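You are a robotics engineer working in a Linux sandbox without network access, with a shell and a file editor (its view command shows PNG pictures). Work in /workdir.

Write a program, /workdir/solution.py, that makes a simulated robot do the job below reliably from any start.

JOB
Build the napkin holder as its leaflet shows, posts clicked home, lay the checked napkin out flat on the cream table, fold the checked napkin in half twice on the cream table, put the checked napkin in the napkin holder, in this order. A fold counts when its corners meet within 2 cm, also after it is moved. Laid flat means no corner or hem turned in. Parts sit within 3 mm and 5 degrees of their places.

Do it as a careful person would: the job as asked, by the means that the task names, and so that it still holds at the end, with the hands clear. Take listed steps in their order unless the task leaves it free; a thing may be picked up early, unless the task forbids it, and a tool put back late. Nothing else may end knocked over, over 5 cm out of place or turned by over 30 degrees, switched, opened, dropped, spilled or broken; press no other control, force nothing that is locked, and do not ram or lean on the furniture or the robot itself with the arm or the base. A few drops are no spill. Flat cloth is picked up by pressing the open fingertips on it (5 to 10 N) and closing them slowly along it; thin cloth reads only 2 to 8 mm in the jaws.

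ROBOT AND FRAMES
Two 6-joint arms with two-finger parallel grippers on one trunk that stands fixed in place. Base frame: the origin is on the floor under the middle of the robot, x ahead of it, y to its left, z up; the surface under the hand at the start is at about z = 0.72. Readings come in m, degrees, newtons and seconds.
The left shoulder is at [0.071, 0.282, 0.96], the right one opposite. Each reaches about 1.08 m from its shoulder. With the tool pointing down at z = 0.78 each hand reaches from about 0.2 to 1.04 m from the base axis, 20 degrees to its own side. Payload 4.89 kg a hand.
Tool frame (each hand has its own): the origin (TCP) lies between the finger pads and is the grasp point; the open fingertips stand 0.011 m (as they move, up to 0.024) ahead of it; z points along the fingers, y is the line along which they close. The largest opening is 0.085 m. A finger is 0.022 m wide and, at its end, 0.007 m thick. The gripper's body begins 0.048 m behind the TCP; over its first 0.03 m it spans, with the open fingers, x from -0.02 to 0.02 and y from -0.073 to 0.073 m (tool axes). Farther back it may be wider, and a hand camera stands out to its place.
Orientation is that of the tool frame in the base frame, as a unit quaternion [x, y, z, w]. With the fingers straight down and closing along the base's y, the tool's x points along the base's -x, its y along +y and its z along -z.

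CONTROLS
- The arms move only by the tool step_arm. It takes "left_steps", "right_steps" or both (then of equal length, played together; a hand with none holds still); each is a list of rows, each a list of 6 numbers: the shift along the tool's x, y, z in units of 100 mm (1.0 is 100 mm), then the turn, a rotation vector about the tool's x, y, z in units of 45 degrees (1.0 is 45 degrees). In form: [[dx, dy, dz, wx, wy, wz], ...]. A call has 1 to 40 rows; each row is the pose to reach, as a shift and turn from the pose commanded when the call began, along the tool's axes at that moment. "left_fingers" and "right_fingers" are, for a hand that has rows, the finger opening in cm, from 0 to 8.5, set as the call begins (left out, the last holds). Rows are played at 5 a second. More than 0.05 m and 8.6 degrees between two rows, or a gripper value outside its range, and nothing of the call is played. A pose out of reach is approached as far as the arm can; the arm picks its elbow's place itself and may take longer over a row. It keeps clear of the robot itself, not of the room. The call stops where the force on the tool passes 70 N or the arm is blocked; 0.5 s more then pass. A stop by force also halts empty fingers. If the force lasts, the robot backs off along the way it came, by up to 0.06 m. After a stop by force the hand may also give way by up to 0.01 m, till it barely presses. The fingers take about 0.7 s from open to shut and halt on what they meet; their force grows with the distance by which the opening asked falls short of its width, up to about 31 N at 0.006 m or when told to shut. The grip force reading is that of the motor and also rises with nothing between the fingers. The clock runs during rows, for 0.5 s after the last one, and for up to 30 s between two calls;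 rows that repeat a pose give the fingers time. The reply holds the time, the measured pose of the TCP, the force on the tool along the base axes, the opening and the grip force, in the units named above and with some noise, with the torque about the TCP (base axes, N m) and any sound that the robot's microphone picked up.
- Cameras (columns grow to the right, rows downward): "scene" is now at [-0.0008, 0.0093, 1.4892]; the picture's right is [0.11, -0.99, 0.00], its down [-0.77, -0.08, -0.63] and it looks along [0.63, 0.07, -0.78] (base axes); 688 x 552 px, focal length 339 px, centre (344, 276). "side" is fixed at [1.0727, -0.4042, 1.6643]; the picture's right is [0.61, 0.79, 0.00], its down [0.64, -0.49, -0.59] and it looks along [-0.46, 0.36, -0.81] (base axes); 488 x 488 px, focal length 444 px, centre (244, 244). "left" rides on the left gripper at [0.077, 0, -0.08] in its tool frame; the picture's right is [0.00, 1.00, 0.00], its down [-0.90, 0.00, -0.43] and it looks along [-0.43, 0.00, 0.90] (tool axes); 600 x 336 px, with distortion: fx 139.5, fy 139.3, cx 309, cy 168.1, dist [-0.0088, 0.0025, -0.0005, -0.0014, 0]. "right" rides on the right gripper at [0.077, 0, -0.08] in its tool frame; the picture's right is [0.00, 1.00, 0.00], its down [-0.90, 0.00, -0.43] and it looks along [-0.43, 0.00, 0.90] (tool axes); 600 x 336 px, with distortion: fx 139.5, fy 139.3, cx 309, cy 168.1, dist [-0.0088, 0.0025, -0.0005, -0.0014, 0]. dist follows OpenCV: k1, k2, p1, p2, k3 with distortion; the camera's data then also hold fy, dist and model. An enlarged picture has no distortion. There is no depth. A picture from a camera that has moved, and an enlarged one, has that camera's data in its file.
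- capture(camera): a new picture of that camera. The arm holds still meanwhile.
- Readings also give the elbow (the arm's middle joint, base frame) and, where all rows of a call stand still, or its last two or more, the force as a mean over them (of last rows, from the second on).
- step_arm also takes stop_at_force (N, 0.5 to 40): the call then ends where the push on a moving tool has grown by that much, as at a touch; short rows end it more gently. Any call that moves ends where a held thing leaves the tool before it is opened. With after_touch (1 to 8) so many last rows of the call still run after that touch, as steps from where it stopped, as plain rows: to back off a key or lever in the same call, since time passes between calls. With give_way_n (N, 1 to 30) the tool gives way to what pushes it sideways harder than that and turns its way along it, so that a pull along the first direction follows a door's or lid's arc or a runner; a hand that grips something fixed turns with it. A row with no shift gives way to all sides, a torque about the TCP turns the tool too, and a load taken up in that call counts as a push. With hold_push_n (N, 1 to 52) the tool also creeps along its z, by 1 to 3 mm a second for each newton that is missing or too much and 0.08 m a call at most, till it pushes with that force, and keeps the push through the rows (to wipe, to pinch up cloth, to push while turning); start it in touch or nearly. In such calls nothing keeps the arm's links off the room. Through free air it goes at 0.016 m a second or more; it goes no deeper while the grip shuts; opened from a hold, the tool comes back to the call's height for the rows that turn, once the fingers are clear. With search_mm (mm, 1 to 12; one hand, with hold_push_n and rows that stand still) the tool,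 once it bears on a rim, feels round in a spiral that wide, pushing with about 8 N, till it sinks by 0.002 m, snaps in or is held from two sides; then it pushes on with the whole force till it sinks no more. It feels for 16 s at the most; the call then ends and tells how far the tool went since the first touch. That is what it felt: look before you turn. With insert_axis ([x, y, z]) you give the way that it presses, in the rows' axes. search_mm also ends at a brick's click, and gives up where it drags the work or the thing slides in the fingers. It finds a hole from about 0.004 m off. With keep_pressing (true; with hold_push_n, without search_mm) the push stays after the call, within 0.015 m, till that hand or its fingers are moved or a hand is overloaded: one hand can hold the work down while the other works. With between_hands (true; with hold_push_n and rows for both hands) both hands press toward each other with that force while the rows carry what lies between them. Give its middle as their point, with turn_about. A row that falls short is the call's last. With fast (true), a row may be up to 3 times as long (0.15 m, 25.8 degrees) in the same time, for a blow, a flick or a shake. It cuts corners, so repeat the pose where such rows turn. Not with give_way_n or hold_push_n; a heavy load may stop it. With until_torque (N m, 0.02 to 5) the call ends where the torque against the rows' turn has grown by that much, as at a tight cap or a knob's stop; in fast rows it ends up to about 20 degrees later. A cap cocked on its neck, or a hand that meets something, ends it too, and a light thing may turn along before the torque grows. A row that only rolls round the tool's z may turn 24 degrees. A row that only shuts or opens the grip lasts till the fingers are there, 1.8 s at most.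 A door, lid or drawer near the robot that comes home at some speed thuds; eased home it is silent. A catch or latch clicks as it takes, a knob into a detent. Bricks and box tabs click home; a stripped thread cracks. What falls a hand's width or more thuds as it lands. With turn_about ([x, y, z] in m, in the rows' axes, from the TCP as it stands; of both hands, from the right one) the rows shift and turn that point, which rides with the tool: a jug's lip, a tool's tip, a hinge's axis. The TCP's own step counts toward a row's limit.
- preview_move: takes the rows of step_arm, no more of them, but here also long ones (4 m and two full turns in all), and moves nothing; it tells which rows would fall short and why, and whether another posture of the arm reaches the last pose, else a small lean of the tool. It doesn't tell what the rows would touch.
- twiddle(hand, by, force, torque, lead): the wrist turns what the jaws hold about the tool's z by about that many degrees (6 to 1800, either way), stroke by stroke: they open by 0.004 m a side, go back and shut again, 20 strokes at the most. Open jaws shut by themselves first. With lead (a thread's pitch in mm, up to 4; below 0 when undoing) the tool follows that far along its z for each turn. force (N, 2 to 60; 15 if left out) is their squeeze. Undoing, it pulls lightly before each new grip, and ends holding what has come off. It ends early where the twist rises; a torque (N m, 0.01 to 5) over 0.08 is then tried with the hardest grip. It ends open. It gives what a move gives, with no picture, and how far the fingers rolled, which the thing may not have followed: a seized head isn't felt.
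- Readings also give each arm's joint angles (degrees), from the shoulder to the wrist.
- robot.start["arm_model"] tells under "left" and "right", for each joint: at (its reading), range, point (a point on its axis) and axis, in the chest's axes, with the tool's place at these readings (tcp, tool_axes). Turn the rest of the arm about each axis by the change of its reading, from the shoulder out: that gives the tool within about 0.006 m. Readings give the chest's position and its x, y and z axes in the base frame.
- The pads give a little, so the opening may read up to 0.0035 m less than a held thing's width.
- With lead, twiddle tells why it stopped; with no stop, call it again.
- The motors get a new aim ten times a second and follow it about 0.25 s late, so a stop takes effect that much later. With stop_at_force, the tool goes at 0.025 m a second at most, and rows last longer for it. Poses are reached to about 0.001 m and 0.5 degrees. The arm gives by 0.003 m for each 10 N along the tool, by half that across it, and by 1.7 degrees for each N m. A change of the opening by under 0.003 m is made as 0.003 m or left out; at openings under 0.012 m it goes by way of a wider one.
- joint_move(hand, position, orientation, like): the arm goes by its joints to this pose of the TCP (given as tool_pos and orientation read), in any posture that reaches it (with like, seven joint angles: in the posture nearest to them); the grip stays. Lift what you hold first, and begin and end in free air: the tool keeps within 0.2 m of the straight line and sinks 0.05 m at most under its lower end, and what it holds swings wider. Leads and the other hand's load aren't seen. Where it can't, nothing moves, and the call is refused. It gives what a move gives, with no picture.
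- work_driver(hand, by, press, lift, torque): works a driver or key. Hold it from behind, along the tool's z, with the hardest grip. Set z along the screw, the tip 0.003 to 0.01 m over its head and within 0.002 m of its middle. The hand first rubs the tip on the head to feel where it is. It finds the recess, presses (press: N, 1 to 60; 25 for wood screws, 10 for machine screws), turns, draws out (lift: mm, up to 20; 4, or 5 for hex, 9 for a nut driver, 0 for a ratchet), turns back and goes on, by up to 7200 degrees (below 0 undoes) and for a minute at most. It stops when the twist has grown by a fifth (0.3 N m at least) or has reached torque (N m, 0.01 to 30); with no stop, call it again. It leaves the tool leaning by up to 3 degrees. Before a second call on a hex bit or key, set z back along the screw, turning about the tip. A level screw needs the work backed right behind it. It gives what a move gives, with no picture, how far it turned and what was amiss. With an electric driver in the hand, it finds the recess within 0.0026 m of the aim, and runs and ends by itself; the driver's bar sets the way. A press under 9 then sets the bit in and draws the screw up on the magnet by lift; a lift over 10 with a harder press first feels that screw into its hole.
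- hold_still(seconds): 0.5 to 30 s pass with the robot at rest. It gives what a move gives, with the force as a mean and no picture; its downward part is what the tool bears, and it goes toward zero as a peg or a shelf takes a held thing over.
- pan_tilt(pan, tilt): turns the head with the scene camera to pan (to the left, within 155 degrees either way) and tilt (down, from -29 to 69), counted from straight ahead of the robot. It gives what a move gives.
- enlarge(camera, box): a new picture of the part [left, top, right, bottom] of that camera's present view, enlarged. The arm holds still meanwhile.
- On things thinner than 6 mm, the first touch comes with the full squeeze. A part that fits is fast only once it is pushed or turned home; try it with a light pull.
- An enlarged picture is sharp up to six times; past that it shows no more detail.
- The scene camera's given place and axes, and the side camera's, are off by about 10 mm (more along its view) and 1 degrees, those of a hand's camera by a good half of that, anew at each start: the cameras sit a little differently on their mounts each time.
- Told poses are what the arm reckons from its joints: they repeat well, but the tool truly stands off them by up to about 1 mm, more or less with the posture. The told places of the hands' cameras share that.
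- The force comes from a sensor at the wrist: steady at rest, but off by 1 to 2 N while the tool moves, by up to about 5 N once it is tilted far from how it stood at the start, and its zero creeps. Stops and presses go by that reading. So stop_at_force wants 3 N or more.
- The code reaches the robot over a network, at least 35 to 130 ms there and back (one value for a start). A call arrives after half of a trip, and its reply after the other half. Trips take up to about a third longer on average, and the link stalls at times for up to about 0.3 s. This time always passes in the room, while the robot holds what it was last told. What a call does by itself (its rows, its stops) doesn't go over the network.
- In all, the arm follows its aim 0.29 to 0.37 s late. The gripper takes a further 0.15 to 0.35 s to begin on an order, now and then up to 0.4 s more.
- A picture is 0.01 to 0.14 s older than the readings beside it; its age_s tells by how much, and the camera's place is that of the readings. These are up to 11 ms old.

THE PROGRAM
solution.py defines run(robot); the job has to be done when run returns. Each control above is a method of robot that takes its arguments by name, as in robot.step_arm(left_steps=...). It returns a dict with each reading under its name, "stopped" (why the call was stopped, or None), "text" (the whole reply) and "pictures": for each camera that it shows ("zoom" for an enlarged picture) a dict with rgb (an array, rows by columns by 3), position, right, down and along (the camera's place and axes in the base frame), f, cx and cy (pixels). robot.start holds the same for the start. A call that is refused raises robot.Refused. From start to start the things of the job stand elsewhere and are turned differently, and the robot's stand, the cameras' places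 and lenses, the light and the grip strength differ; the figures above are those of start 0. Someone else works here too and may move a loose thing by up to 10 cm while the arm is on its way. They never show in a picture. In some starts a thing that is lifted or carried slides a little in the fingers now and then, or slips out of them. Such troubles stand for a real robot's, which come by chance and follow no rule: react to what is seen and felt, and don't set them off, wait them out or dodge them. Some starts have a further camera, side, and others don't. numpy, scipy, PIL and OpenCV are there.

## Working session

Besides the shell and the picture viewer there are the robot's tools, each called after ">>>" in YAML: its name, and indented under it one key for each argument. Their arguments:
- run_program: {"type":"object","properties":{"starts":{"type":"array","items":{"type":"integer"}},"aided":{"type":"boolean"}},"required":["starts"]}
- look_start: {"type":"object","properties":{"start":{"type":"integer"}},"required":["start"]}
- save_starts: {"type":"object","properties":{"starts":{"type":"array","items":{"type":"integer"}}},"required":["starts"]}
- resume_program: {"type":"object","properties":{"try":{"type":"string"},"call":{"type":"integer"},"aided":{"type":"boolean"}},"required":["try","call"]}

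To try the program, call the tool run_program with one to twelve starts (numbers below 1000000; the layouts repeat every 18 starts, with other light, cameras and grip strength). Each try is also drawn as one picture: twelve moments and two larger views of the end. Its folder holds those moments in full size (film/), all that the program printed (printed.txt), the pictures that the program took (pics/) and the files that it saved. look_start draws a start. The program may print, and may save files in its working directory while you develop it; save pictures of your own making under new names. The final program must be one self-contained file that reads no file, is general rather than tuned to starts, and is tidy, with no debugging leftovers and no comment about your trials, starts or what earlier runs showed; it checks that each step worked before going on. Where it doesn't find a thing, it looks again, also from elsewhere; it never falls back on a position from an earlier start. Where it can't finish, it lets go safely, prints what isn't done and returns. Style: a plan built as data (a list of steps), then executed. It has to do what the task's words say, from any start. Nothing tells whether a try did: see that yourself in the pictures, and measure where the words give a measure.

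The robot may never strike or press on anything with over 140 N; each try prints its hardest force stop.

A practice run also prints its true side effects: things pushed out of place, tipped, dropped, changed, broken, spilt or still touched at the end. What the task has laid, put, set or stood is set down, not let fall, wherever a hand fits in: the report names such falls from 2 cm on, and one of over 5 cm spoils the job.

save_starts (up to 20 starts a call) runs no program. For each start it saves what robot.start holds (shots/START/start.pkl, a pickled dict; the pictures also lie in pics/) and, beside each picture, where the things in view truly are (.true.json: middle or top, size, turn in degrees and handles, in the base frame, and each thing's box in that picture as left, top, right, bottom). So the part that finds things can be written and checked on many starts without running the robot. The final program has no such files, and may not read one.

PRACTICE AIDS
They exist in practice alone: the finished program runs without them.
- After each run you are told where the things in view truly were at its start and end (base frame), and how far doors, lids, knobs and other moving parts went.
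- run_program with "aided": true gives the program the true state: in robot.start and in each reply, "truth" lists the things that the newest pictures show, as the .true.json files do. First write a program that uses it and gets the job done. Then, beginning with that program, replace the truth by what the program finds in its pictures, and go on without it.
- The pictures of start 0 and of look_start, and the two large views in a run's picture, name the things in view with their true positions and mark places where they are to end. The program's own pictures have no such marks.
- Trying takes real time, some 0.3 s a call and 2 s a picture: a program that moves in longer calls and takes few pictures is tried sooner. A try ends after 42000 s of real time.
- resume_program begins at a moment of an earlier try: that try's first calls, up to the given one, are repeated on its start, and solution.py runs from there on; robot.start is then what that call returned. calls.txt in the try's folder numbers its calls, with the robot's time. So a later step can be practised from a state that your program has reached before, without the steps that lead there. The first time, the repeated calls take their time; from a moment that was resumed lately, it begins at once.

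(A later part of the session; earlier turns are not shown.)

```bash
cd /workdir; cat src/flat.py
```

```text
# ---------------------------------------------------------------- turning the napkin on the table

def pivot(bench):
    """The place near the free spot where the napkin has most room to turn."""
    blocks = bench.blocks()[1:]
    return max((bench.spot + vec(-x, y, 0) for x, y in itertools.product((0, 0.02, 0.04), (0, 0.04, 0.08))),
               key=lambda place: min(leeway(place[None], blocks), 0.24) - 0.3 * norm(place - bench.spot))


def stroke_course(bench, tools, place, spin):
    return (swung(bench, tools, place, spin * share) for share in np.linspace(0, 1, 2 + int(abs(spin) / 15)))


def best_stroke(bench, depth, middle, place, angle):
    """The holds and tools with which both hands can turn the napkin by the largest share of the angle, and that share.
    `depth` tells how far points, counted from the napkin's middle, lie inside it."""
    blocks = bench.blocks()
    for strokes, radius, skew, closing in itertools.product((1, 2, 3, 4), (0.11, 0.08), (0, 20, -20, 40, -40, 60, -60), (0, 90)):
        spin = angle / strokes
        line = 90 - spin / 2 + skew
        offsets = np.outer((radius, -radius), direction(line))
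        if abs(spin) / 2 + abs(skew) < 85 and depth(offsets).min() > 0.022 and inside(bench.table, middle + offsets).min() > 0.03:
            holds = {hand: Hold(middle + offset, direction(line + closing), STILL, NARROW) for hand, offset in zip(HANDS, offsets)}
            for _, tools in takes(bench, holds):
                if passes(bench, tools, stroke_course(bench, tools, place, spin), blocks):
                    return holds, tools, spin
    raise Trouble("the hands cannot turn the napkin")


def turn_napkin(bench, napkin, place, angle):
    """Press both hands on the napkin, slide it to that place and turn it there, stroke by stroke."""
    middle, done = at_height(napkin.middle, TABLE), 0.0
    bench.turns += 1
    while middle is not place or abs(angle - done) > 1:
        holds, tools, spin = best_stroke(
            bench, lambda offsets: napkin.depth(napkin.middle + offsets @ turn(UP, done)), middle, place, angle - done)
        dbg_plan('turn', tools)
        note('plan turn', round(angle), round(spin), place[:2])
        hover(bench, tools, holds)
        press_on(bench, tools, PUSH)
        level = at_height(place, np.mean([fingertips(bench, hand)[2] for hand in HANDS]))
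        glide(bench, list(stroke_course(bench, present(bench, HANDS), level, spin)), 0.07, hold_push_n=PUSH)
        move_hands(bench, [raised(present(bench, HANDS), 0.06)], 0.12)
        lift_off(bench, HANDS)
        middle, done, bench.napkin = place, done + spin, place
        bench.hems = [turn(UP, spin) @ hem for hem in bench.hems]
        bench.trail = None if bench.trail is None else turn(UP, spin) @ bench.trail


# ---------------------------------------------------------------- laying the napkin out flat

LIGHT = 1.7
Drape = collections.namedtuple("Drape", "drop span length width")
CONE, TRIANGLE, SQUARE = Drape(0.42, 0, 0.45, 0.18), Drape(0.235, 0.42, 0.25, 0.46), Drape(0.3, 0.29, SIDE, SIDE)
# The stops that draw the napkin onto the table, as (share of the way, share of the drop).
DRAWING = ((0.24, 0.93), (0.52, 0.62), (0.76, 0.35), (1, 0.11), (0.99, 0.02))
# A grasp with a `twist` can be had only once the napkin is turned by that angle.
Grasp = collections.namedtuple("Grasp", "cost shape holds front twist", defaults=(None,))
Landing = collections.namedtuple("Landing", "cost way centre run scraped")
Round = collections.namedtuple("Round", "cost grasp tools spin landing")


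def beak_hold(tip, inset=0.028):
    """A pinch that folds the tip along its middle."""
    return Hold(tip.place - tip.out * inset, np.cross(UP, tip.out), STILL, 0.05)


def corner_hold(tip, inset=0.035):
    """A pinch in which the outer finger draws a corner inward."""
    return Hold(tip.place - tip.out * inset, -tip.out, -tip.out * 0.023, 0.046)


def hem_grasps(bench, napkin, cost, holds, front):
    """The napkin hangs open from the two ends of a hem. They are taken as they lie or after the napkin is turned."""
    for pair in either_hand(*holds):
        yield Grasp(cost, SQUARE, pair, front)
    for way in (0, -90):
        twist, place = wrap(way - heading(front)), pivot(bench)
        spin = turn(UP, twist)
        moved = (hold._replace(point=place + spin @ (hold.point - napkin.middle), across=spin @ hold.across, drag=spin @ hold.drag)
                 for hold in holds)
        for pair in either_hand(*moved):
            yield Grasp(cost + 0.15 + abs(twist) / 1500 + 0.4 * bench.turns, SQUARE, pair, direction(way), twist)


def square_grasps(bench, napkin, stubborn):
    """What is turned in falls open if it hangs at the bottom, so the hem with the truest corners is taken. A corner that
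    stays tucked under can be swept out once the napkin is laid on its other face."""
    corners, tips = napkin.corners, napkin.tips()
    gaps = [norm(tip.place - corner) + max(0, abs(tip.angle - 100) - 12) / 1200 for tip, corner in zip(tips, corners)]
    for k in range(4):
        if max(gaps[k], gaps[k - 1]) < 0.085:
            holds = [corner_hold(tip) if tip.angle > 70 else beak_hold(tip) for tip in (tips[k], tips[k - 1])]
            cost, front = 16 * (gaps[k] + gaps[k - 1]), unit(corners[k] - corners[k - 3])
            yield from hem_grasps(bench, napkin, cost, holds, front)
            if stubborn and napkin.share > 0.92 and napkin.bluntness().max() > 0.009:
                yield from hem_grasps(bench, napkin, cost - 1.5, holds, -front)


def triangle_grasps(bench, napkin, ends):
    """Where the napkin lies folded from corner to corner, its short sides are hems, and the upper of its two apexes is wanted.
    Which kind of pinch leaves the lower one behind depends on the weave, so they are tried in turn."""
    up = unit(np.cross(UP, ends[0].place - ends[1].place))
    up *= np.sign(up @ (napkin.middle - ends[0].place))
    apex = napkin.tip(up)
    hold = (corner_hold, beak_hold)[len(bench.missed) % 2](napkin.top_corner(apex))._replace(single=True)
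    for end, far_end in (ends, ends[::-1]):
        side = apex.place - end.place
        if side @ up > 0.165 and apex.angle < 135 and 0.24 < norm(side) < 0.35:
            cost, front = 0.7 + 6 * abs(SIDE - norm(side)) + max(0, end.angle - 65) / 60, unit(np.cross(UP, side))
            yield from hem_grasps(bench, napkin, cost, (hold, beak_hold(end)), front * np.sign(front @ (end.place - far_end.place)))


def chord_grasps(bench, napkin):
    """A cone has a corner at each end, and hung from these it becomes a triangle."""
    longest = max((direction(angle) for angle in range(0, 180, 10)), key=lambda way: np.ptp(napkin.rim @ way))
    ends = sorted((napkin.tip(way) for way in (longest, -longest)), key=lambda end: -end.place[1])
    chord = ends[0].place - ends[1].place
    if norm(chord) < 0.36:
        return []
    sides = list(triangle_grasps(bench, napkin, ends)) if 0.38 < napkin.share < 0.65 else []
    cost, holds = 1.9 + 8 * max(0, 0.42 - norm(chord)) + 0.8 * bool(sides), dict(zip(HANDS, map(beak_hold, ends)))
    return sides + [Grasp(cost, TRIANGLE, holds, unit(np.cross(UP, chord)) * sense) for sense in (1, -1)]


def within_walls(bench, hold):
    """The hold, moved off the holder's sides if it lies on the plate."""
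    if not on_holder(bench, hold.point):
        return hold
    return hold._replace(point=apply(bench.holder, apply(np.linalg.inv(bench.holder), hold.point).clip(-0.04, 0.04)))


def cone_grasps(bench, napkin):
    """Hung from any tip, the napkin becomes a cone; if no tip can be had, its middle has to do. Where cones do not open
    it, its layers have to be parted."""
    single = bench.rounds[-2:] == [CONE, CONE] and len(bench.missed) < 3
    knot = napkin.plan.places(np.argwhere(napkin.stripes).mean(0)) if napkin.stripes.any() else napkin.middle
    tips = {tuple(tip.place.round(2)): tip for tip in (napkin.tip(direction(angle)) for angle in range(0, 360, 10))}
    deepest = napkin.plan.places(np.unravel_index(napkin.depths.argmax(), napkin.depths.shape))
    for hand, tip in itertools.product(HANDS, tips.values()):
        free = norm(tip.place - knot) if bench.trail is None else (tip.place - napkin.middle) @ bench.trail
        yield Grasp(3.9 - 4 * min(free, 0.25) + max(0, tip.angle - 85) / 60, CONE, {hand: beak_hold(tip)._replace(single=single)}, tip.out)
    for hand, way in itertools.product(HANDS, (AHEAD, LEFT)):
        yield Grasp(8, CONE, {hand: within_walls(bench, beak_hold(Tip(deepest, way, 360), 0))}, way)


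def unfolding_grasps(bench, napkin):
    """A folded napkin falls open when it is lifted by its top layer, on the side where its hems lie."""
    front = unit(sum(bench.hems))
    if len(bench.hems) == 1:
        tips = (napkin.tip(unit(front + np.cross(UP, front) * side)) for side in (1, -1))
        return hem_grasps(bench, napkin, 0, [corner_hold(tip, 0.045)._replace(single=True) for tip in tips], front)
    tip, misses = napkin.tip(front), len(bench.missed)
    holds = corner_hold(tip), beak_hold(tip, 0.06), corner_hold(tip, 0.1), beak_hold(tip, 0.12)
    hold = within_walls(bench, holds[misses % 4])._replace(single=misses < 4)
    return [Grasp(0, CONE, {hand: hold}, front) for hand in HANDS]


def grasps_on(bench, napkin):
    """The ways to take the napkin, best first. What has been tried in vain since the last cone counts for less."""
    tried = list(itertools.takewhile(lambda shape: shape is not CONE, bench.rounds[::-1]))
    found = [*cone_grasps(bench, napkin), *chord_grasps(bench, napkin), *(unfolding_grasps(bench, napkin) if bench.hems else ()),
             *(square_grasps(bench, napkin, bench.nearly >= 2) if napkin.share > 0.56 else ())]

    def cost(grasp):
        missed = sum(shape is grasp.shape and (grasp.twist is not None or norm(hold.point - place) < 0.03)
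                     for hold in grasp.holds.values() for shape, place in bench.missed)
        again = grasp.shape is SQUARE and tried[:1] == [SQUARE] and bench.trail is not None \
            and turn(UP, grasp.twist or 0) @ bench.trail @ grasp.front < -0.7
        return (grasp.cost + 0.4 * missed + (1.3 * (napkin.share < 0.7) + 0.1 * again) * tried.count(grasp.shape)
                + 4 * (grasp.shape is not SQUARE and napkin.share > 0.75))

    def on_table(hold):
        return inside(bench.table, hold.point + np.outer((-0.03, 0.03), hold.across)).min() > 0.008

    return sorted((grasp._replace(cost=cost(grasp)) for grasp in found if all(map(on_table, grasp.holds.values()))),
                  key=lambda grasp: grasp.cost)


def landings(bench, shape):
    """Where and which way that shape could be drawn onto the table; over its edge is best, which scrapes the cloth smooth."""
    blocks = bench.blocks()[1:]
    for angle, x, y, drag in itertools.product(range(0, 360, 30), (0, -0.04, 0.04), (0, 0.07, 0.14), (0.17, 0.13, 0.09, 0.05, 0.01)):
        way, centre, run = direction(angle), bench.spot + vec(x, y, 0), shape.length / 2 + drag
        foot, rim = rim_of(centre - way * run, way, 0, shape.width), rim_of(centre, way, shape.length, shape.width)
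        overhang = -inside(bench.table, foot)
        scraped = bool(overhang.min() > 0.015)
        if (drag < 0.1 or scraped and shape is SQUARE) and (shape is not CONE or overhang.max() < 0) \
                and clearance(bench, rim, blocks) > 0.005 and leeway(foot, blocks) > 0.015:
            askew = abs(wrap(angle, 90)) / 300 if shape is SQUARE else abs(wrap(angle - 90 * (shape is CONE), 180)) / 100
            yield Landing(1.2 * norm(centre - bench.spot) + max(3 * (0.09 - drag), (drag - 0.09) / 2) + askew
                          + (0.35 if shape is SQUARE else 0.15) * (not scraped) + 5 * max(0, 0.07 - leeway(rim, blocks)),
                          way, centre, run, scraped)


def course(bench, plan, tools, spread=0.0):
    """The stops that hang the napkin up and those that draw it onto the table."""
    shape, (_, way, centre, run, scraped) = plan.grasp.shape, plan.landing
    start, hang = held_line(tools)[0], centre - way * run
    top, length = max(0.33, shape.drop + 0.075), run + shape.length / 2 - 0.035
    lifting = (swung(bench, tools, start + along * (hang - start) + UP * z * top, plan.spin * spun, spread=-0.006)
               for along, z, spun in ((0.02, 0.18, 0), (0.1, 0.5, 0.1), (0.35, 0.85, 0.4), (0.7, 1, 0.75), (1, 1, 1)))
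    laying = (swung(bench, tools, hang + way * along * length + UP * z * shape.drop, plan.spin, spread=spread)
              for along, z in ((0, 1.13),) + ((0, 0.88),) * scraped + DRAWING)
    return lifting, laying


def feasible(bench, plan, start, stops, blocks):
    """Can the hands pass the stops and then open on the table?"""
    stops, kept = itertools.tee(stops)
    if not passes(bench, start, stops, blocks):
        return False
    ends = {hand: shifted(tool, ironing(tool, plan.landing.centre)) for hand, tool in list(kept)[-1].items()}
    return all(bench.room(hand, tool, IRON, blocks[1:]) > 0 for tools in (ends, withdrawn(ends)) for hand, tool in tools.items())


def rounds_for(bench, grasp, places):
    """All the rounds that begin with that grasp, feasible or not."""
    for (cost, tools), landing in itertools.product(takes(bench, grasp.holds), places):
        spin = wrap(heading(landing.way) - heading(grasp.front))
        if abs(spin) < (180 if len(tools) == 1 else 115 if grasp.twist is None else 5):
            yield Round(grasp.cost + 0.1 * cost + landing.cost + abs(spin) / 700, grasp, tools, spin, landing)


def best_round(bench, napkin):
    """The cheapest round that the arms can do."""
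    blocks, best = bench.blocks(), None
    places = {shape: list(landings(bench, shape)) for shape in (CONE, TRIANGLE, SQUARE)}
    for grasp in grasps_on(bench, napkin):
        limit = np.inf if best is None else best.cost
        if grasp.cost > limit:
            break
        for plan in sorted((plan for plan in rounds_for(bench, grasp, places[grasp.shape]) if plan.cost < limit), key=lambda plan: plan.cost):
            tools = dragged(plan.tools, grasp.holds)
            if feasible(bench, plan, tools, itertools.chain(*course(bench, plan, tools, 0.01)), blocks):
                best = plan
                break
    if best is None:
        raise Trouble("no hand reaches the napkin")
    return best


def catch(bench, napkin, hand, tool, hold):
    """Pinch with one hand, with a wider bite each time that the cloth does not buckle; tells whether it has what it wants."""
    inward = unit(at_height(napkin.middle - hold.point, 0))
    for wider in (0, 0.01, 0.02):
        bite = hold.bite + wider
        start = shifted(tool, inward * wider / 2 + tool[:3, 2] * (tip_reach(hold.bite) - tip_reach(bite)))
        if wider:
            glide(bench, [raised({hand: start}, 0.07)], 0.12, fingers=bite)
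        caught = pinch(bench, {hand: start}, {hand: hold._replace(drag=hold.drag * bite / hold.bite)},
                       LIGHT if hold.single and not wider else PUSH)
        if caught and not (hold.single and bench.rig.opening(hand) > TWO_LAYERS):
            return True
        iron_out(bench, [hand], napkin.middle)
        if caught:
            break
    return False


def take_up(bench, napkin, plan):
    shape, holds = plan.grasp.shape, plan.grasp.holds
    hover(bench, plan.tools, holds)
    for hand in sorted(holds, key=lambda hand: not holds[hand].single):
        if not catch(bench, napkin, hand, plan.tools[hand], holds[hand]):
            bench.missed.append((shape, holds[hand].point))
            if bench.pinches:
                iron_out(bench, bench.pinches, napkin.middle)
            raise Trouble("the fingers did not catch the cloth as they should")
    bench.missed, bench.hems, bench.turns = [], [], 0
    bench.rounds.append(shape)
    bench.flipped = shape is SQUARE and (held_line(plan.tools)[0] - napkin.middle) @ plan.grasp.front < 0
    bench.nearly *= not bench.flipped
    return present(bench, plan.tools)


def spread_out(bench, napkin, plan):
    """One round: pinch the napkin up, let it hang, taut if from two hands, and draw it onto the table."""
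    shape, landing = plan.grasp.shape, plan.landing
    dbg_round(plan)
    tools, spread = take_up(bench, napkin, plan), 0.0
    carry(bench, list(course(bench, plan, tools)[0]), 0.2)
    if len(tools) == 2:
        slack = max(0.01, shape.span / 2 - norm(held_line(tools)[1]))
        most = next((most for most in (slack, slack / 2) if feasible(
            bench, plan, present(bench, tools), course(bench, plan, tools, most)[1], bench.blocks())), 0.01)
        spread = draw_taut(bench, most + 0.008) - 0.008
        dbg_hang(bench)
    bench.napkin, bench.trail = landing.centre, -landing.way
    carry(bench, list(course(bench, plan, tools, spread)[1]), 0.16)
    dbg_hands(bench, 'laid', list(tools) if shape is SQUARE else [])
    iron_out(bench, list(tools), landing.centre)
    lift_off(bench, tools)


def sweeps(bench, napkin):
    """Holds for the places where the cloth falls short of its square: one fingertip holds it down while the other strokes
    outward over what is turned in. Much that is missing lies underneath, and would only be creased, unless the napkin has
    just been turned over."""
    gaps, points, holds = napkin.gaps(), [], []
    faults = [gap for gap, blunt in zip(gaps, napkin.bluntness()) if gap[0] > 0.007 and blunt + gap[0] / 3 > 0.006]
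    for gap, point, out in sorted(faults + [gap for gap in gaps[4:] if gap[0] > 0.012], key=lambda gap: -gap[0]):
        ray = point - np.outer(np.arange(np.clip(2 * gap + 0.012, 0.068, 0.13), 0.2, 0.002) - NARROW / 2, out)
        start = ray[np.argmax(napkin.depth(ray) > 0.015)]
        worthwhile = gap < 0.036 and napkin.share > 0.9 or bench.flipped and (point - napkin.middle) @ bench.trail > 0
        if all(norm(point - taken) > 0.07 for taken in points):
            points.append(point)
            if worthwhile and inside(bench.table, point) > 0:
                holds.append(Hold(start, out, out * (WIDE - NARROW) / 2, NARROW, WIDE))
    return holds[:6]


def pulls(bench, napkin):
    """If the napkin lies askew, the turn in which both hands draw its shorter diagonal out."""
    short, long = sorted(napkin.corners[:2] - napkin.corners[2:], key=norm)
    skew, centre = norm(long) - norm(short), napkin.corners.mean(0)
    holds = [Hold(centre + out * 0.13, np.cross(UP, out), out * (skew / 4 + 0.002), NARROW, NARROW) for out in (unit(short), -unit(short))]
    note('skew', round(skew, 3))
    return [option[1:] for option in two_handed(bench, holds)[:1]] if skew > 0.02 and napkin.share > 0.92 else []


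def well_placed(bench, napkin):
    return inside(bench.table, napkin.corners).min() > 0.003 and not (napkin.flat and first_fold(bench, napkin) is None)


def smooth(bench, napkin):
    """Sweep out what is turned in and pull the napkin square, for as long as that helps."""
    before = np.inf
    while napkin.share > (0.78 if bench.flipped else 0.9):
        note('blunt', (1000 * napkin.bluntness()).round(), napkin.flat, 'flipped' * bool(bench.flipped))
        if napkin.share > 0.9 and not well_placed(bench, napkin):
            turn_napkin(bench, napkin, bench.spot + napkin.middle - napkin.corners.mean(0),
                        -wrap(heading(napkin.corners[0] - napkin.corners[1]), 90))
            napkin, bench.turns = see_napkin(bench), 0
        missing, holds, pull = sum(max(0, gap) for gap, _, _ in napkin.gaps()), sweeps(bench, napkin), pulls(bench, napkin)
        if not holds + pull or missing > 0.8 * before:
            break
        for share, tools in itertools.chain(shared_out(bench, holds), pull):
            dbg_plan('sweep', tools)
            hover(bench, tools, share)
            press_on(bench, tools, PUSH)
            move_hands(bench, [dragged(present(bench, tools), share)], 0.015,
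                       fingers=max(hold.end for hold in share.values()), hold_push_n=PUSH)
            move_hands(bench, [raised(present(bench, tools), 0.06)], 0.12)
            lift_off(bench, tools)
        napkin, before = see_napkin(bench), missing
        if napkin.flat and napkin.share > 0.975 and well_placed(bench, napkin):
            break
    bench.nearly += napkin.share > 0.92
    return napkin


def lay_flat(bench):
    """Spread and smooth the napkin, round by round, till its whole square shows within reach."""
    bench.rounds, bench.missed, bench.turns, bench.nearly, smoothed = [], [], 0, 0, None
    for _ in range(40):
        dbg_cap()
        try:
            napkin = last_seen(bench)
            if smoothed != len(bench.rounds):
                smoothed = len(bench.rounds)
                napkin = smooth(bench, napkin)
            if napkin.flat and well_placed(bench, napkin):
                bench.seen, bench.hems, bench.flipped = napkin, [], False
                return
            plan = best_round(bench, napkin)
            if plan.grasp.twist is None:
                spread_out(bench, napkin, plan)
            else:
                turn_napkin(bench, napkin, pivot(bench), plan.grasp.twist)
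        except Trouble as trouble:
            note('TROUBLE', trouble)
            free_hands(bench)
    raise Trouble("the napkin does not come flat")
```

```bash
cd /workdir; cat src/dev.py src/main.py src/room.py; cat mkdev.sh edit.py
```

```text
import os, time, pickle
np.set_printoptions(precision=4, suppress=True, linewidth=150)
START = int(os.getcwd().split('start')[-1].split('_')[0]) if 'start' in os.getcwd() else -1
T0 = time.time()
_call = Rig.call
def _logged(self, name, **k):
    r = _call(self, name, **k)
    self.n = getattr(self, 'n', 0) + 1
    extra = [l for l in r['text'].split('\n') if not l.startswith(('t:', 'left_', 'right_', 'chest', 'head', 'left j', 'right j')) and 'times; it has' not in l]
    with open('log.txt', 'a') as f:
        f.write(f"#{self.n} t={self.state['t']} real={time.time()-T0:.0f} {name} " + str({a: (len(b) if a.endswith('_steps') else b) for a, b in k.items()}) + ''.join(
            f" | {h[0]} {self.state[h+'_tool_pos']} F{self.state[h+'_ft_force']} o={self.state[h+'_opening']} g={self.state[h+'_gripper_force']}" for h in HANDS if h + '_steps' in k) + ' ' + ' / '.join(extra) + '\n')
    return r
Rig.call = _logged
def note(*a):
    with open('log.txt', 'a') as f:
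        print('   >>', *a, file=f)
def truth(rig, name):
    return [t for t in rig.state.get('truth', []) if t['name'] == name]
def snap(rig, cam, p, rad, tag):
    "dev picture about world point p"
    if cam in HANDS:
        c = dict(f=139.5, cx=309, cy=168); d = apply(np.linalg.inv(rig.tool(cam)), p) - vec(.077, 0, -.08)
        v = vec(d[1], d @ vec(-.903, 0, -.43), d @ vec(-.43, 0, .903)); W, H = 600, 336
    else:
        if not hasattr(rig, 'sc') or rig.sc[0] != rig.state['head pan, tilt']:
            rig.sc = rig.state['head pan, tilt'], rig.call('capture', camera='scene')['pictures']['scene']
        c = rig.sc[1]; d = p - c['position']; v = vec(d @ c['right'], d @ c['down'], d @ c['along']); H, W = c['rgb'].shape[:2]
    u = c['cx'] + c['f'] * v[0] / v[2]; w = c['cy'] + c['f'] * v[1] / v[2]; r = c['f'] * rad / v[2]
    rx = min(r * W / H, W / 2); r = min(r, H / 2); u = np.clip(u, rx, W - rx); w = np.clip(w, r, H - r)
    pic = rig.call('enlarge', camera=cam, box=[int(u - rx), int(w - r), int(u + rx), int(w + r)])['pictures']['zoom']
    cv2.imwrite(f's{rig.n:03d}_{tag}.png', pic['rgb'][:, :, ::-1])
    return pic
def dbg(view, tag, *things):
    global DBG
    DBG = globals().get('DBG', 0) + 1
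    k = 2 if tag == 'stock' else 1
    im = cv2.resize(view.rgb, None, fx=k, fy=k, interpolation=cv2.INTER_CUBIC)
    for shape, frame in things:
        for p in visible_edges(view, shape, frame, [t for t in things if t[0] is not shape])[1]:
            cv2.circle(im, (int((p[0] * k + (k - 1) / 2) * 8), int((p[1] * k + (k - 1) / 2) * 8)), 5, (0, 255, 0), -1, cv2.LINE_AA, 3)
    cv2.imwrite(f'd{DBG:03d}_{tag}.jpg', im[:, :, ::-1])
    pickle.dump((dict(rgb=view.rgb, told=view.told, frame=view.frame, f=view.f, centre=view.centre, white=view.white, fingers=[(s.boxes, f) for s, f in view.fingers]), [(s.boxes, f) for s, f in things]), open(f'd{DBG:03d}_{tag}.pkl', 'wb'))
    note('pic', DBG, tag)
LAST = {}
def _px(napkin, p):
    c = napkin.plan.cells(p); return int((napkin.plan.count - c[1]) * 2), int((napkin.plan.count - c[0]) * 2)
def dbg_cloth(bench, view, napkin, whole):
    global DBG
    DBG = globals().get('DBG', 0) + 1
    t = truth(bench.rig, 'checked napkin'); t = t[0] if t else None
    pickle.dump((dict(rgb=view.rgb, told=view.told, frame=view.frame, f=view.f, centre=view.centre, white=view.white, fingers=[(s.boxes, f) for s, f in view.fingers]), []), open(f'd{DBG:03d}_cloth.pkl', 'wb'))
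    pickle.dump(dict(truth=t, table=bench.table, holder=bench.holder, spot=bench.spot, trail=bench.trail, back=(bench.back, bench.back_end), middle=None if napkin is None else napkin.middle, call=bench.rig.n, fitted=list(bench.fitted), eyes={h: (e.mount, e.trim, e.white, e.lens.f, e.lens.centre) for h, e in bench.eyes.items()}, more={k: v for k, v in vars(bench).items() if k not in ('rig', 'eyes', 'fitted', 'loose', 'load', 'rounds', 'seen')}), open(f'd{DBG:03d}_state.pk', 'wb'))
    if napkin is None:
        cv2.imwrite(f'c{DBG:03d}.jpg', view.rgb[:, :, ::-1]); return note('pic', DBG, 'no napkin')
    im = np.nan_to_num(napkin.plan.draw(view, view.rgb.astype(np.float32)))[::-1, ::-1, ::-1].astype(np.uint8)
    im = cv2.resize(im, None, fx=2, fy=2, interpolation=cv2.INTER_CUBIC)
    for p in napkin.rim[::3]: cv2.circle(im, _px(napkin, p), 1, (0, 255, 255), -1)
    sq = napkin.share > 0.6
    if sq: cv2.polylines(im, [np.array([_px(napkin, p) for p in napkin.corners])], True, (0, 160, 0), 1)
    for k, p in enumerate(t['own_corners'] if t else []): cv2.circle(im, _px(napkin, np.array(p)), 5, (0, 0, 255), 2); cv2.putText(im, str(k), _px(napkin, np.array(p) + (0.01, 0, 0)), 0, 0.6, (0, 0, 255), 2)
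    _, a, b = napkin.box()
    text = f"#{bench.rig.n} a={napkin.share:.3f} box={norm(a):.3f}x{norm(b):.3f}" + (f" gap={max(g[0] for g in napkin.gaps()):.3f}" if sq else '') + (f" open={t['lies_open']} top={t['top_z']}" if t else '')
    u, v = _px(napkin, napkin.middle); u, v = np.clip(u, 270, 630), np.clip(v, 270, 630)
    LAST.update(im=im, napkin=napkin, name=f'c{DBG:03d}.jpg', crop=(slice(v - 270, v + 270), slice(u - 270, u + 270)))
    cv2.putText(im, text, (u - 268, v + 262), 0, 0.48, (0, 0, 0), 3); cv2.putText(im, text, (u - 268, v + 262), 0, 0.48, (255, 255, 255), 1)
    cv2.imwrite(LAST['name'], im[LAST['crop']])
    c = np.array(t['own_corners']) if t else None
    note('cloth', DBG, text, '' if whole else 'CUT', '' if t is None else f"d={[round(1000 * norm(c[i] - c[j])) for i, j in ((0, 1), (1, 2), (2, 3), (3, 0), (0, 2), (1, 3))]} z={(1000 * (c[:, 2] - TABLE)).round().astype(int).tolist()}")
def dbg_plan(tag, tools):
    for hand, T in tools.items():
        p = apply(T, UP * 0.02); y = T[:3, 1] * (0.008 if tag == 'sweep' else 0.028)
        if LAST and LAST['napkin'] is not None:
            cv2.line(LAST['im'], _px(LAST['napkin'], p - y), _px(LAST['napkin'], p + y), (255, 0, 255) if hand == 'left' else (0, 255, 0), 3)
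            cv2.imwrite(LAST['name'], LAST['im'][LAST['crop']])
    note(tag, [(h[0], T[:2, 3].round(3).tolist(), round(swing_and_yaw(T[:3, :3])[1]), round(np.degrees(np.arccos(min(1, -T[2, 2]))))) for h, T in tools.items()])
def dbg_map(free):
    cv2.imwrite('map.png', cv2.resize(free[::-1, ::-1].astype(np.uint8) * 255, None, fx=2, fy=2, interpolation=cv2.INTER_NEAREST))
def dbg_hands(bench, tag, hands, box=(195, 90, 425, 280)):
    if not DETAIL: return
    for h in hands:
        pic = bench.rig.call('enlarge', camera=h, box=list(box))['pictures']['zoom']
        cv2.imwrite(f's{bench.rig.n:03d}{h[0]}_{tag}.jpg', pic['rgb'][:, 60:-60, ::-1])
        t = truth(bench.rig, 'checked napkin')
        if t:
            c = np.array(t[0]['own_corners']); k = apply(np.linalg.inv(bench.rig.tool(h)), c) * 1000
            note(tag, 'o', bench.rig.opening(h), ((c - (0, 0, TABLE)) * 1000).round().astype(int).tolist(), 'd', [round(1000 * norm(c[i] - c[j])) for i, j in ((0, 1), (1, 2), (2, 3), (3, 0), (0, 2), (1, 3))], 'tool', k[np.linalg.norm(k, axis=1) < 50].round().astype(int).tolist())
DETAIL = True
def dbg_cap():
    if time.time() - T0 > CAP: raise TimeUp()
class TimeUp(Exception): pass

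CAP = 3400
def dbg_hang(bench):
    if not DETAIL: return
    rig = bench.rig; p = (rig.place('left') + rig.place('right')) / 2 - UP * 0.17
    if 'side' in rig.robot.start['pictures']:
        c = rig.robot.start['pictures']['side']; d = p - c['position']; v = vec(d @ c['right'], d @ c['down'], d @ c['along'])
        r = c['f'] * 0.3 / v[2]; u, w = (np.clip(c[k] + c['f'] * v[i] / v[2], r, 488 - r) for i, k in enumerate(('cx', 'cy')))
        pic = rig.call('enlarge', camera='side', box=[int(u - r), int(w - r), int(u + r), int(w + r)])['pictures']['zoom']
        cv2.imwrite(f's{rig.n:03d}s_hang.jpg', pic['rgb'][:, :, ::-1])
    try: snap(rig, 'scene', p, 0.25, 'hang')
    except Exception as e: note('snap', e)
RNG = np.random.default_rng(START + 1)
def variant(name, options):
    choice = options[RNG.integers(len(options))]
    note('variant', name, choice)
    return choice
def dbg_round(plan):
    dbg_plan('round', plan.tools)
    grasp, L = plan.grasp, plan.landing
    note('plan', {CONE: 'cone', TRIANGLE: 'tri', SQUARE: 'sq'}[grasp.shape], round(plan.cost, 2), round(grasp.cost, 2), '', 'scrape' * L.scraped, ''.join('d' if norm(h.drag) else 'b' for h in grasp.holds.values()), 'push', 6, 'spin', round(plan.spin), 'way', round(heading(L.way)), 'run', round(L.run - grasp.shape.length / 2, 2), L.centre[:2])
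AGAIN = True
def dbg_again():
    note('FINISHED', round(time.time() - T0))
    if AGAIN and time.time() - T0 < CAP - 500: raise Spoilt('once more')
def dbg_even(bench, napkin, holds):
    if not DETAIL or len(bench.hems) > 1: return
    out = []
    for h, hold in holds.items():
        view = bench.eyes[h].look(area(hold.point, 0.1, 0)); p = at_height(fingertips(bench, h), TABLE + 0.003); inw = unit(at_height(napkin.middle - p, 0))
        d = [stripe_offset(view, p + hold.across * s * (CHECK - hold.bite / 2), hold.across * s, inw * 0.012) for s in (1, -1)]
        out.append([None if x is None else round(1000 * x, 1) for x in d])
    note('even', out, 'across', hold.across[:2].round(2))
def dbg_parallax(bench, napkin):
    if not DETAIL: return
    global DBG
    for y in (0.2, -0.2):
        m = at_height(napkin.middle, TABLE); look_down(bench, m + LEFT * y, 0.42)
        h = min(HANDS, key=lambda h: norm(bench.rig.place(h) - m - LEFT * y)); view = bench.eyes[h].look(area(m, 0.22, 0)); DBG += 1
        pickle.dump((dict(rgb=view.rgb, told=view.told, frame=view.frame, f=view.f, centre=view.centre, white=view.white, fingers=[(s.boxes, f) for s, f in view.fingers]), []), open(f'd{DBG:03d}_par.pkl', 'wb'))

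def _safe(f):
    def g(*a, **k):
        try: return f(*a, **k)
        except Exception as e: note('DEBUGFAIL', f.__name__, repr(e)[:150])
    return g
dbg_even, dbg_parallax, dbg, dbg_cloth, dbg_plan, dbg_hands, dbg_hang, dbg_round, dbg_map = map(_safe, (dbg_even, dbg_parallax, dbg, dbg_cloth, dbg_plan, dbg_hands, dbg_hang, dbg_round, dbg_map))


# ---------------------------------------------------------------- the plan

Step = collections.namedtuple("Step", "name action arguments recovery attempts")


def recover_napkin(bench):
    bench.seen = None
    free_hands(bench)


FRESH_START = Step("slide the holder aside", clear_spot, (), recover_napkin, 4)
PLAN = [
    Step("find the base and its parts", get_bearings, (), None, 3),
    Step("click the far left post home", fit_part, (("post", 0),), sort_out_parts, 6),
    Step("click the far right post home", fit_part, (("post", 3),), sort_out_parts, 6),
    Step("click the near left post home", fit_part, (("post", 1),), sort_out_parts, 6),
    Step("click the near right post home", fit_part, (("post", 2),), sort_out_parts, 6),
    Step("slide the left slat in", fit_part, (LEFT_SLAT,), sort_out_parts, 6),
    Step("slide the right slat in", fit_part, (RIGHT_SLAT,), sort_out_parts, 6),
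    Step("slide the near slat in", fit_part, (NEAR_SLAT,), sort_out_parts, 6),
    Step("slide the far slat in", fit_part, (FAR_SLAT,), sort_out_parts, 6),
    Step("find room for the napkin", choose_spot, (), None, 3),
    FRESH_START,
    Step("lay the napkin out flat", lay_flat, (), recover_napkin, 2),
    Step("fold the napkin in half", fold_once, (), recover_napkin, 10),
    Step("fold the napkin in half again", fold_again, (), recover_napkin, 10),
    Step("put the napkin in the holder", put_away, (), recover_napkin, 8),
    Step("take the hands away", draw_back, (HANDS,), None, 2),
]


def work_through(bench, mishaps):
    """Carry the plan out, with new attempts where a step fails; tells the steps that are not done."""
    failures, index, recovery = collections.Counter(), 0, None
    while index < len(PLAN):
        step = PLAN[index]
        try:
            if recovery is not None:
                recovery(bench)
            note('STEP', step.name, round(time.time() - T0))
            step.action(bench, *step.arguments)
            index, recovery = index + 1, None
        except mishaps as trouble:
            print(f"{step.name}: {trouble}")
            note('TROUBLE', trouble)
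            failures[step.name] += 1
            index, recovery = PLAN.index(FRESH_START) if isinstance(trouble, Spoilt) else index, step.recovery
            if failures[step.name] >= step.attempts:
                break
    return PLAN[index:]


def run(robot):
    bench, mishaps = Bench(robot), (Trouble, robot.Refused)
    try:
        undone = work_through(bench, mishaps)
    except TimeUp:
        return print('TIME UP')
    for let_go_of in (put_back, free_hands) if undone else ():
        try:
            let_go_of(bench)
        except mishaps as trouble:
            print(f"letting go: {trouble}")
    print("Not done: " + "; ".join(step.name for step in undone) if undone else "Done.")


# ---------------------------------------------------------------- a place for the napkin

def bare_cells(view, plan):
    """Where the view shows smooth table or the napkin."""
    maps = colour_maps(view)
    grain = np.hypot(*np.gradient(cv2.GaussianBlur(view.logs[..., 1], (0, 0), 0.8)))
    napkin = ndimage.binary_opening(plan.draw(view, maps["napkin"]) > 0.5, iterations=2)
    smooth = plan.draw(view, maps["table"] * ramp(grain, 0.05, 0.025)) > 0.5
    return ndimage.binary_opening(smooth | ndimage.binary_dilation(napkin, iterations=10), np.ones((13, 13)))


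def survey(bench):
    """Find how far the things behind the holder reach; tells how far the holder can slide to the right."""
    holder = bench.holder[:3, 3]
    plan = Plan(holder, 0.9, 0.005)
    places = plan.grid()
    free = on_holder(bench, places, 0.035)
    for y in (-0.35, 0, 0.4):
        view = look_down(bench, at_height(holder + LEFT * y, TABLE), 0.5)
        free |= bare_cells(view, plan)
        dbg(view, 'map')
    taken = ~ndimage.binary_closing(free, iterations=3) & (inside(bench.table, places) > 0.04)
    taken = places[ndimage.binary_opening(taken, np.ones((5, 5)))] - holder
    behind = taken[(taken[:, 0] > 0.12) & (taken[:, 0] < 0.26) & (np.abs(taken[:, 1]) < 0.45)] + holder
    if len(behind):
        bench.back, bench.back_end = max(bench.back, behind[:, 0].min()), behind[:, 1].max() + 0.02
    beside = taken[(np.abs(taken[:, 0]) < 0.1) & (taken[:, 1] < 0)]
    return min(0.45, -beside[:, 1].max(initial=-1) - SLAB.half[0] - 0.02)


def leeway(points, blocks):
    """How far the points on the table stay from the blocks."""
    return room_around(np.c_[points[:, :2], np.full(len(points), TABLE + 0.01), np.zeros(len(points))], blocks)


def clearance(bench, points, blocks):
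    """How far the points on the table stay from its edge and from the blocks."""
    return min(inside(bench.table, points).min(), leeway(points, blocks))


def rim_of(middle, along, length, width):
    """Points round a rectangle whose length lies along that way."""
    spots = np.array([(a, b) for a in (-0.5, 0, 0.5) for b in (-0.5, 0, 0.5)])
    return middle + spots @ (along * length, np.cross(UP, along) * width)


def strain(bench, spot):
    """How awkward it is for the arms to work on a napkin that is spread out about the spot."""
    total = 0.0
    for hand, side in SIDES.items():
        near, far = (norm(at_height(spot + vec(x, side * SIDE / 2, 0) - bench.rig.arms[hand].root, 0))
                     for x in (-SIDE / 2, SIDE / 2))
        total += (max(0, far - 0.8) / 0.1) ** 2 + (max(0, 0.45 - near) / 0.07) ** 2
    return total + (max(0, 0.57 - spot[0]) / 0.06) ** 2 + (max(0, abs(spot[1]) - 0.05) / 0.12) ** 2


def choose_spot(bench):
    """Choose a free spot for the napkin that both hands reach, and a berth for the holder to the right of it."""
    bench.heap = None
    check_holder(bench)
    run, holder, blocks = survey(bench), bench.holder[:3, 3], bench.fixtures()[1:]

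    def cost(spot):
        shift = max(0, holder[1] - spot[1] + 0.43)
        spare = clearance(bench, rim_of(spot, AHEAD, SIDE, SIDE + 0.08), blocks)
        if spare < 0.01 or shift > run + 0.07:
            return np.inf
        return strain(bench, spot) + shift + 20 * max(0, shift - run) + 40 * max(0, 0.035 - spare)

    bench.spot = min(Plan(holder, 0.6, 0.015).grid().reshape(-1, 3), key=cost)
    if cost(bench.spot) == np.inf:
        raise Trouble("there is no room on the table for the napkin")
    shift = np.clip(holder[1] - bench.spot[1] + 0.43, 0, run)
    bench.berth = holder - LEFT * shift - AHEAD * min(0.03, shift / 4)
    note('room', bench.spot, 'run', run, 'shift', shift, 'back', bench.back, bench.back_end, 'holder', holder)


def clear_spot(bench):
    shift = at_height(np.minimum(bench.berth - bench.holder[:3, 3], 0), 0)
    if shift[1] < -0.025:
        bench.seen = None
        pull_holder(bench, RIGHT_SLAT, shift)
./mk.py core eye fit find outline bench build hands room flat fold dev main
"dev: small source editing helpers"
import re
def sub(path, old, new):
    s = open(path).read()
    assert s.count(old) == 1, (path, s.count(old), old)
    open(path, 'w').write(s.replace(old, new))
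def swap(path, name, new, indent=''):
    "replace a def by name; empty new removes it"
    s = open(path).read()
    start = re.search(rf'^{indent}def {name}\(', s, re.M).start()
    ends = [x for x in re.finditer(r'\n\n+( *)\S', s[start:]) if len(x.group(1)) <= len(indent)]
    end = start + ends[0].start() if ends else len(s.rstrip('\n'))
    open(path, 'w').write(s[:start] + new.strip('\n') + s[end:] if new.strip() else s[:start].rstrip('\n') + s[end:])
```

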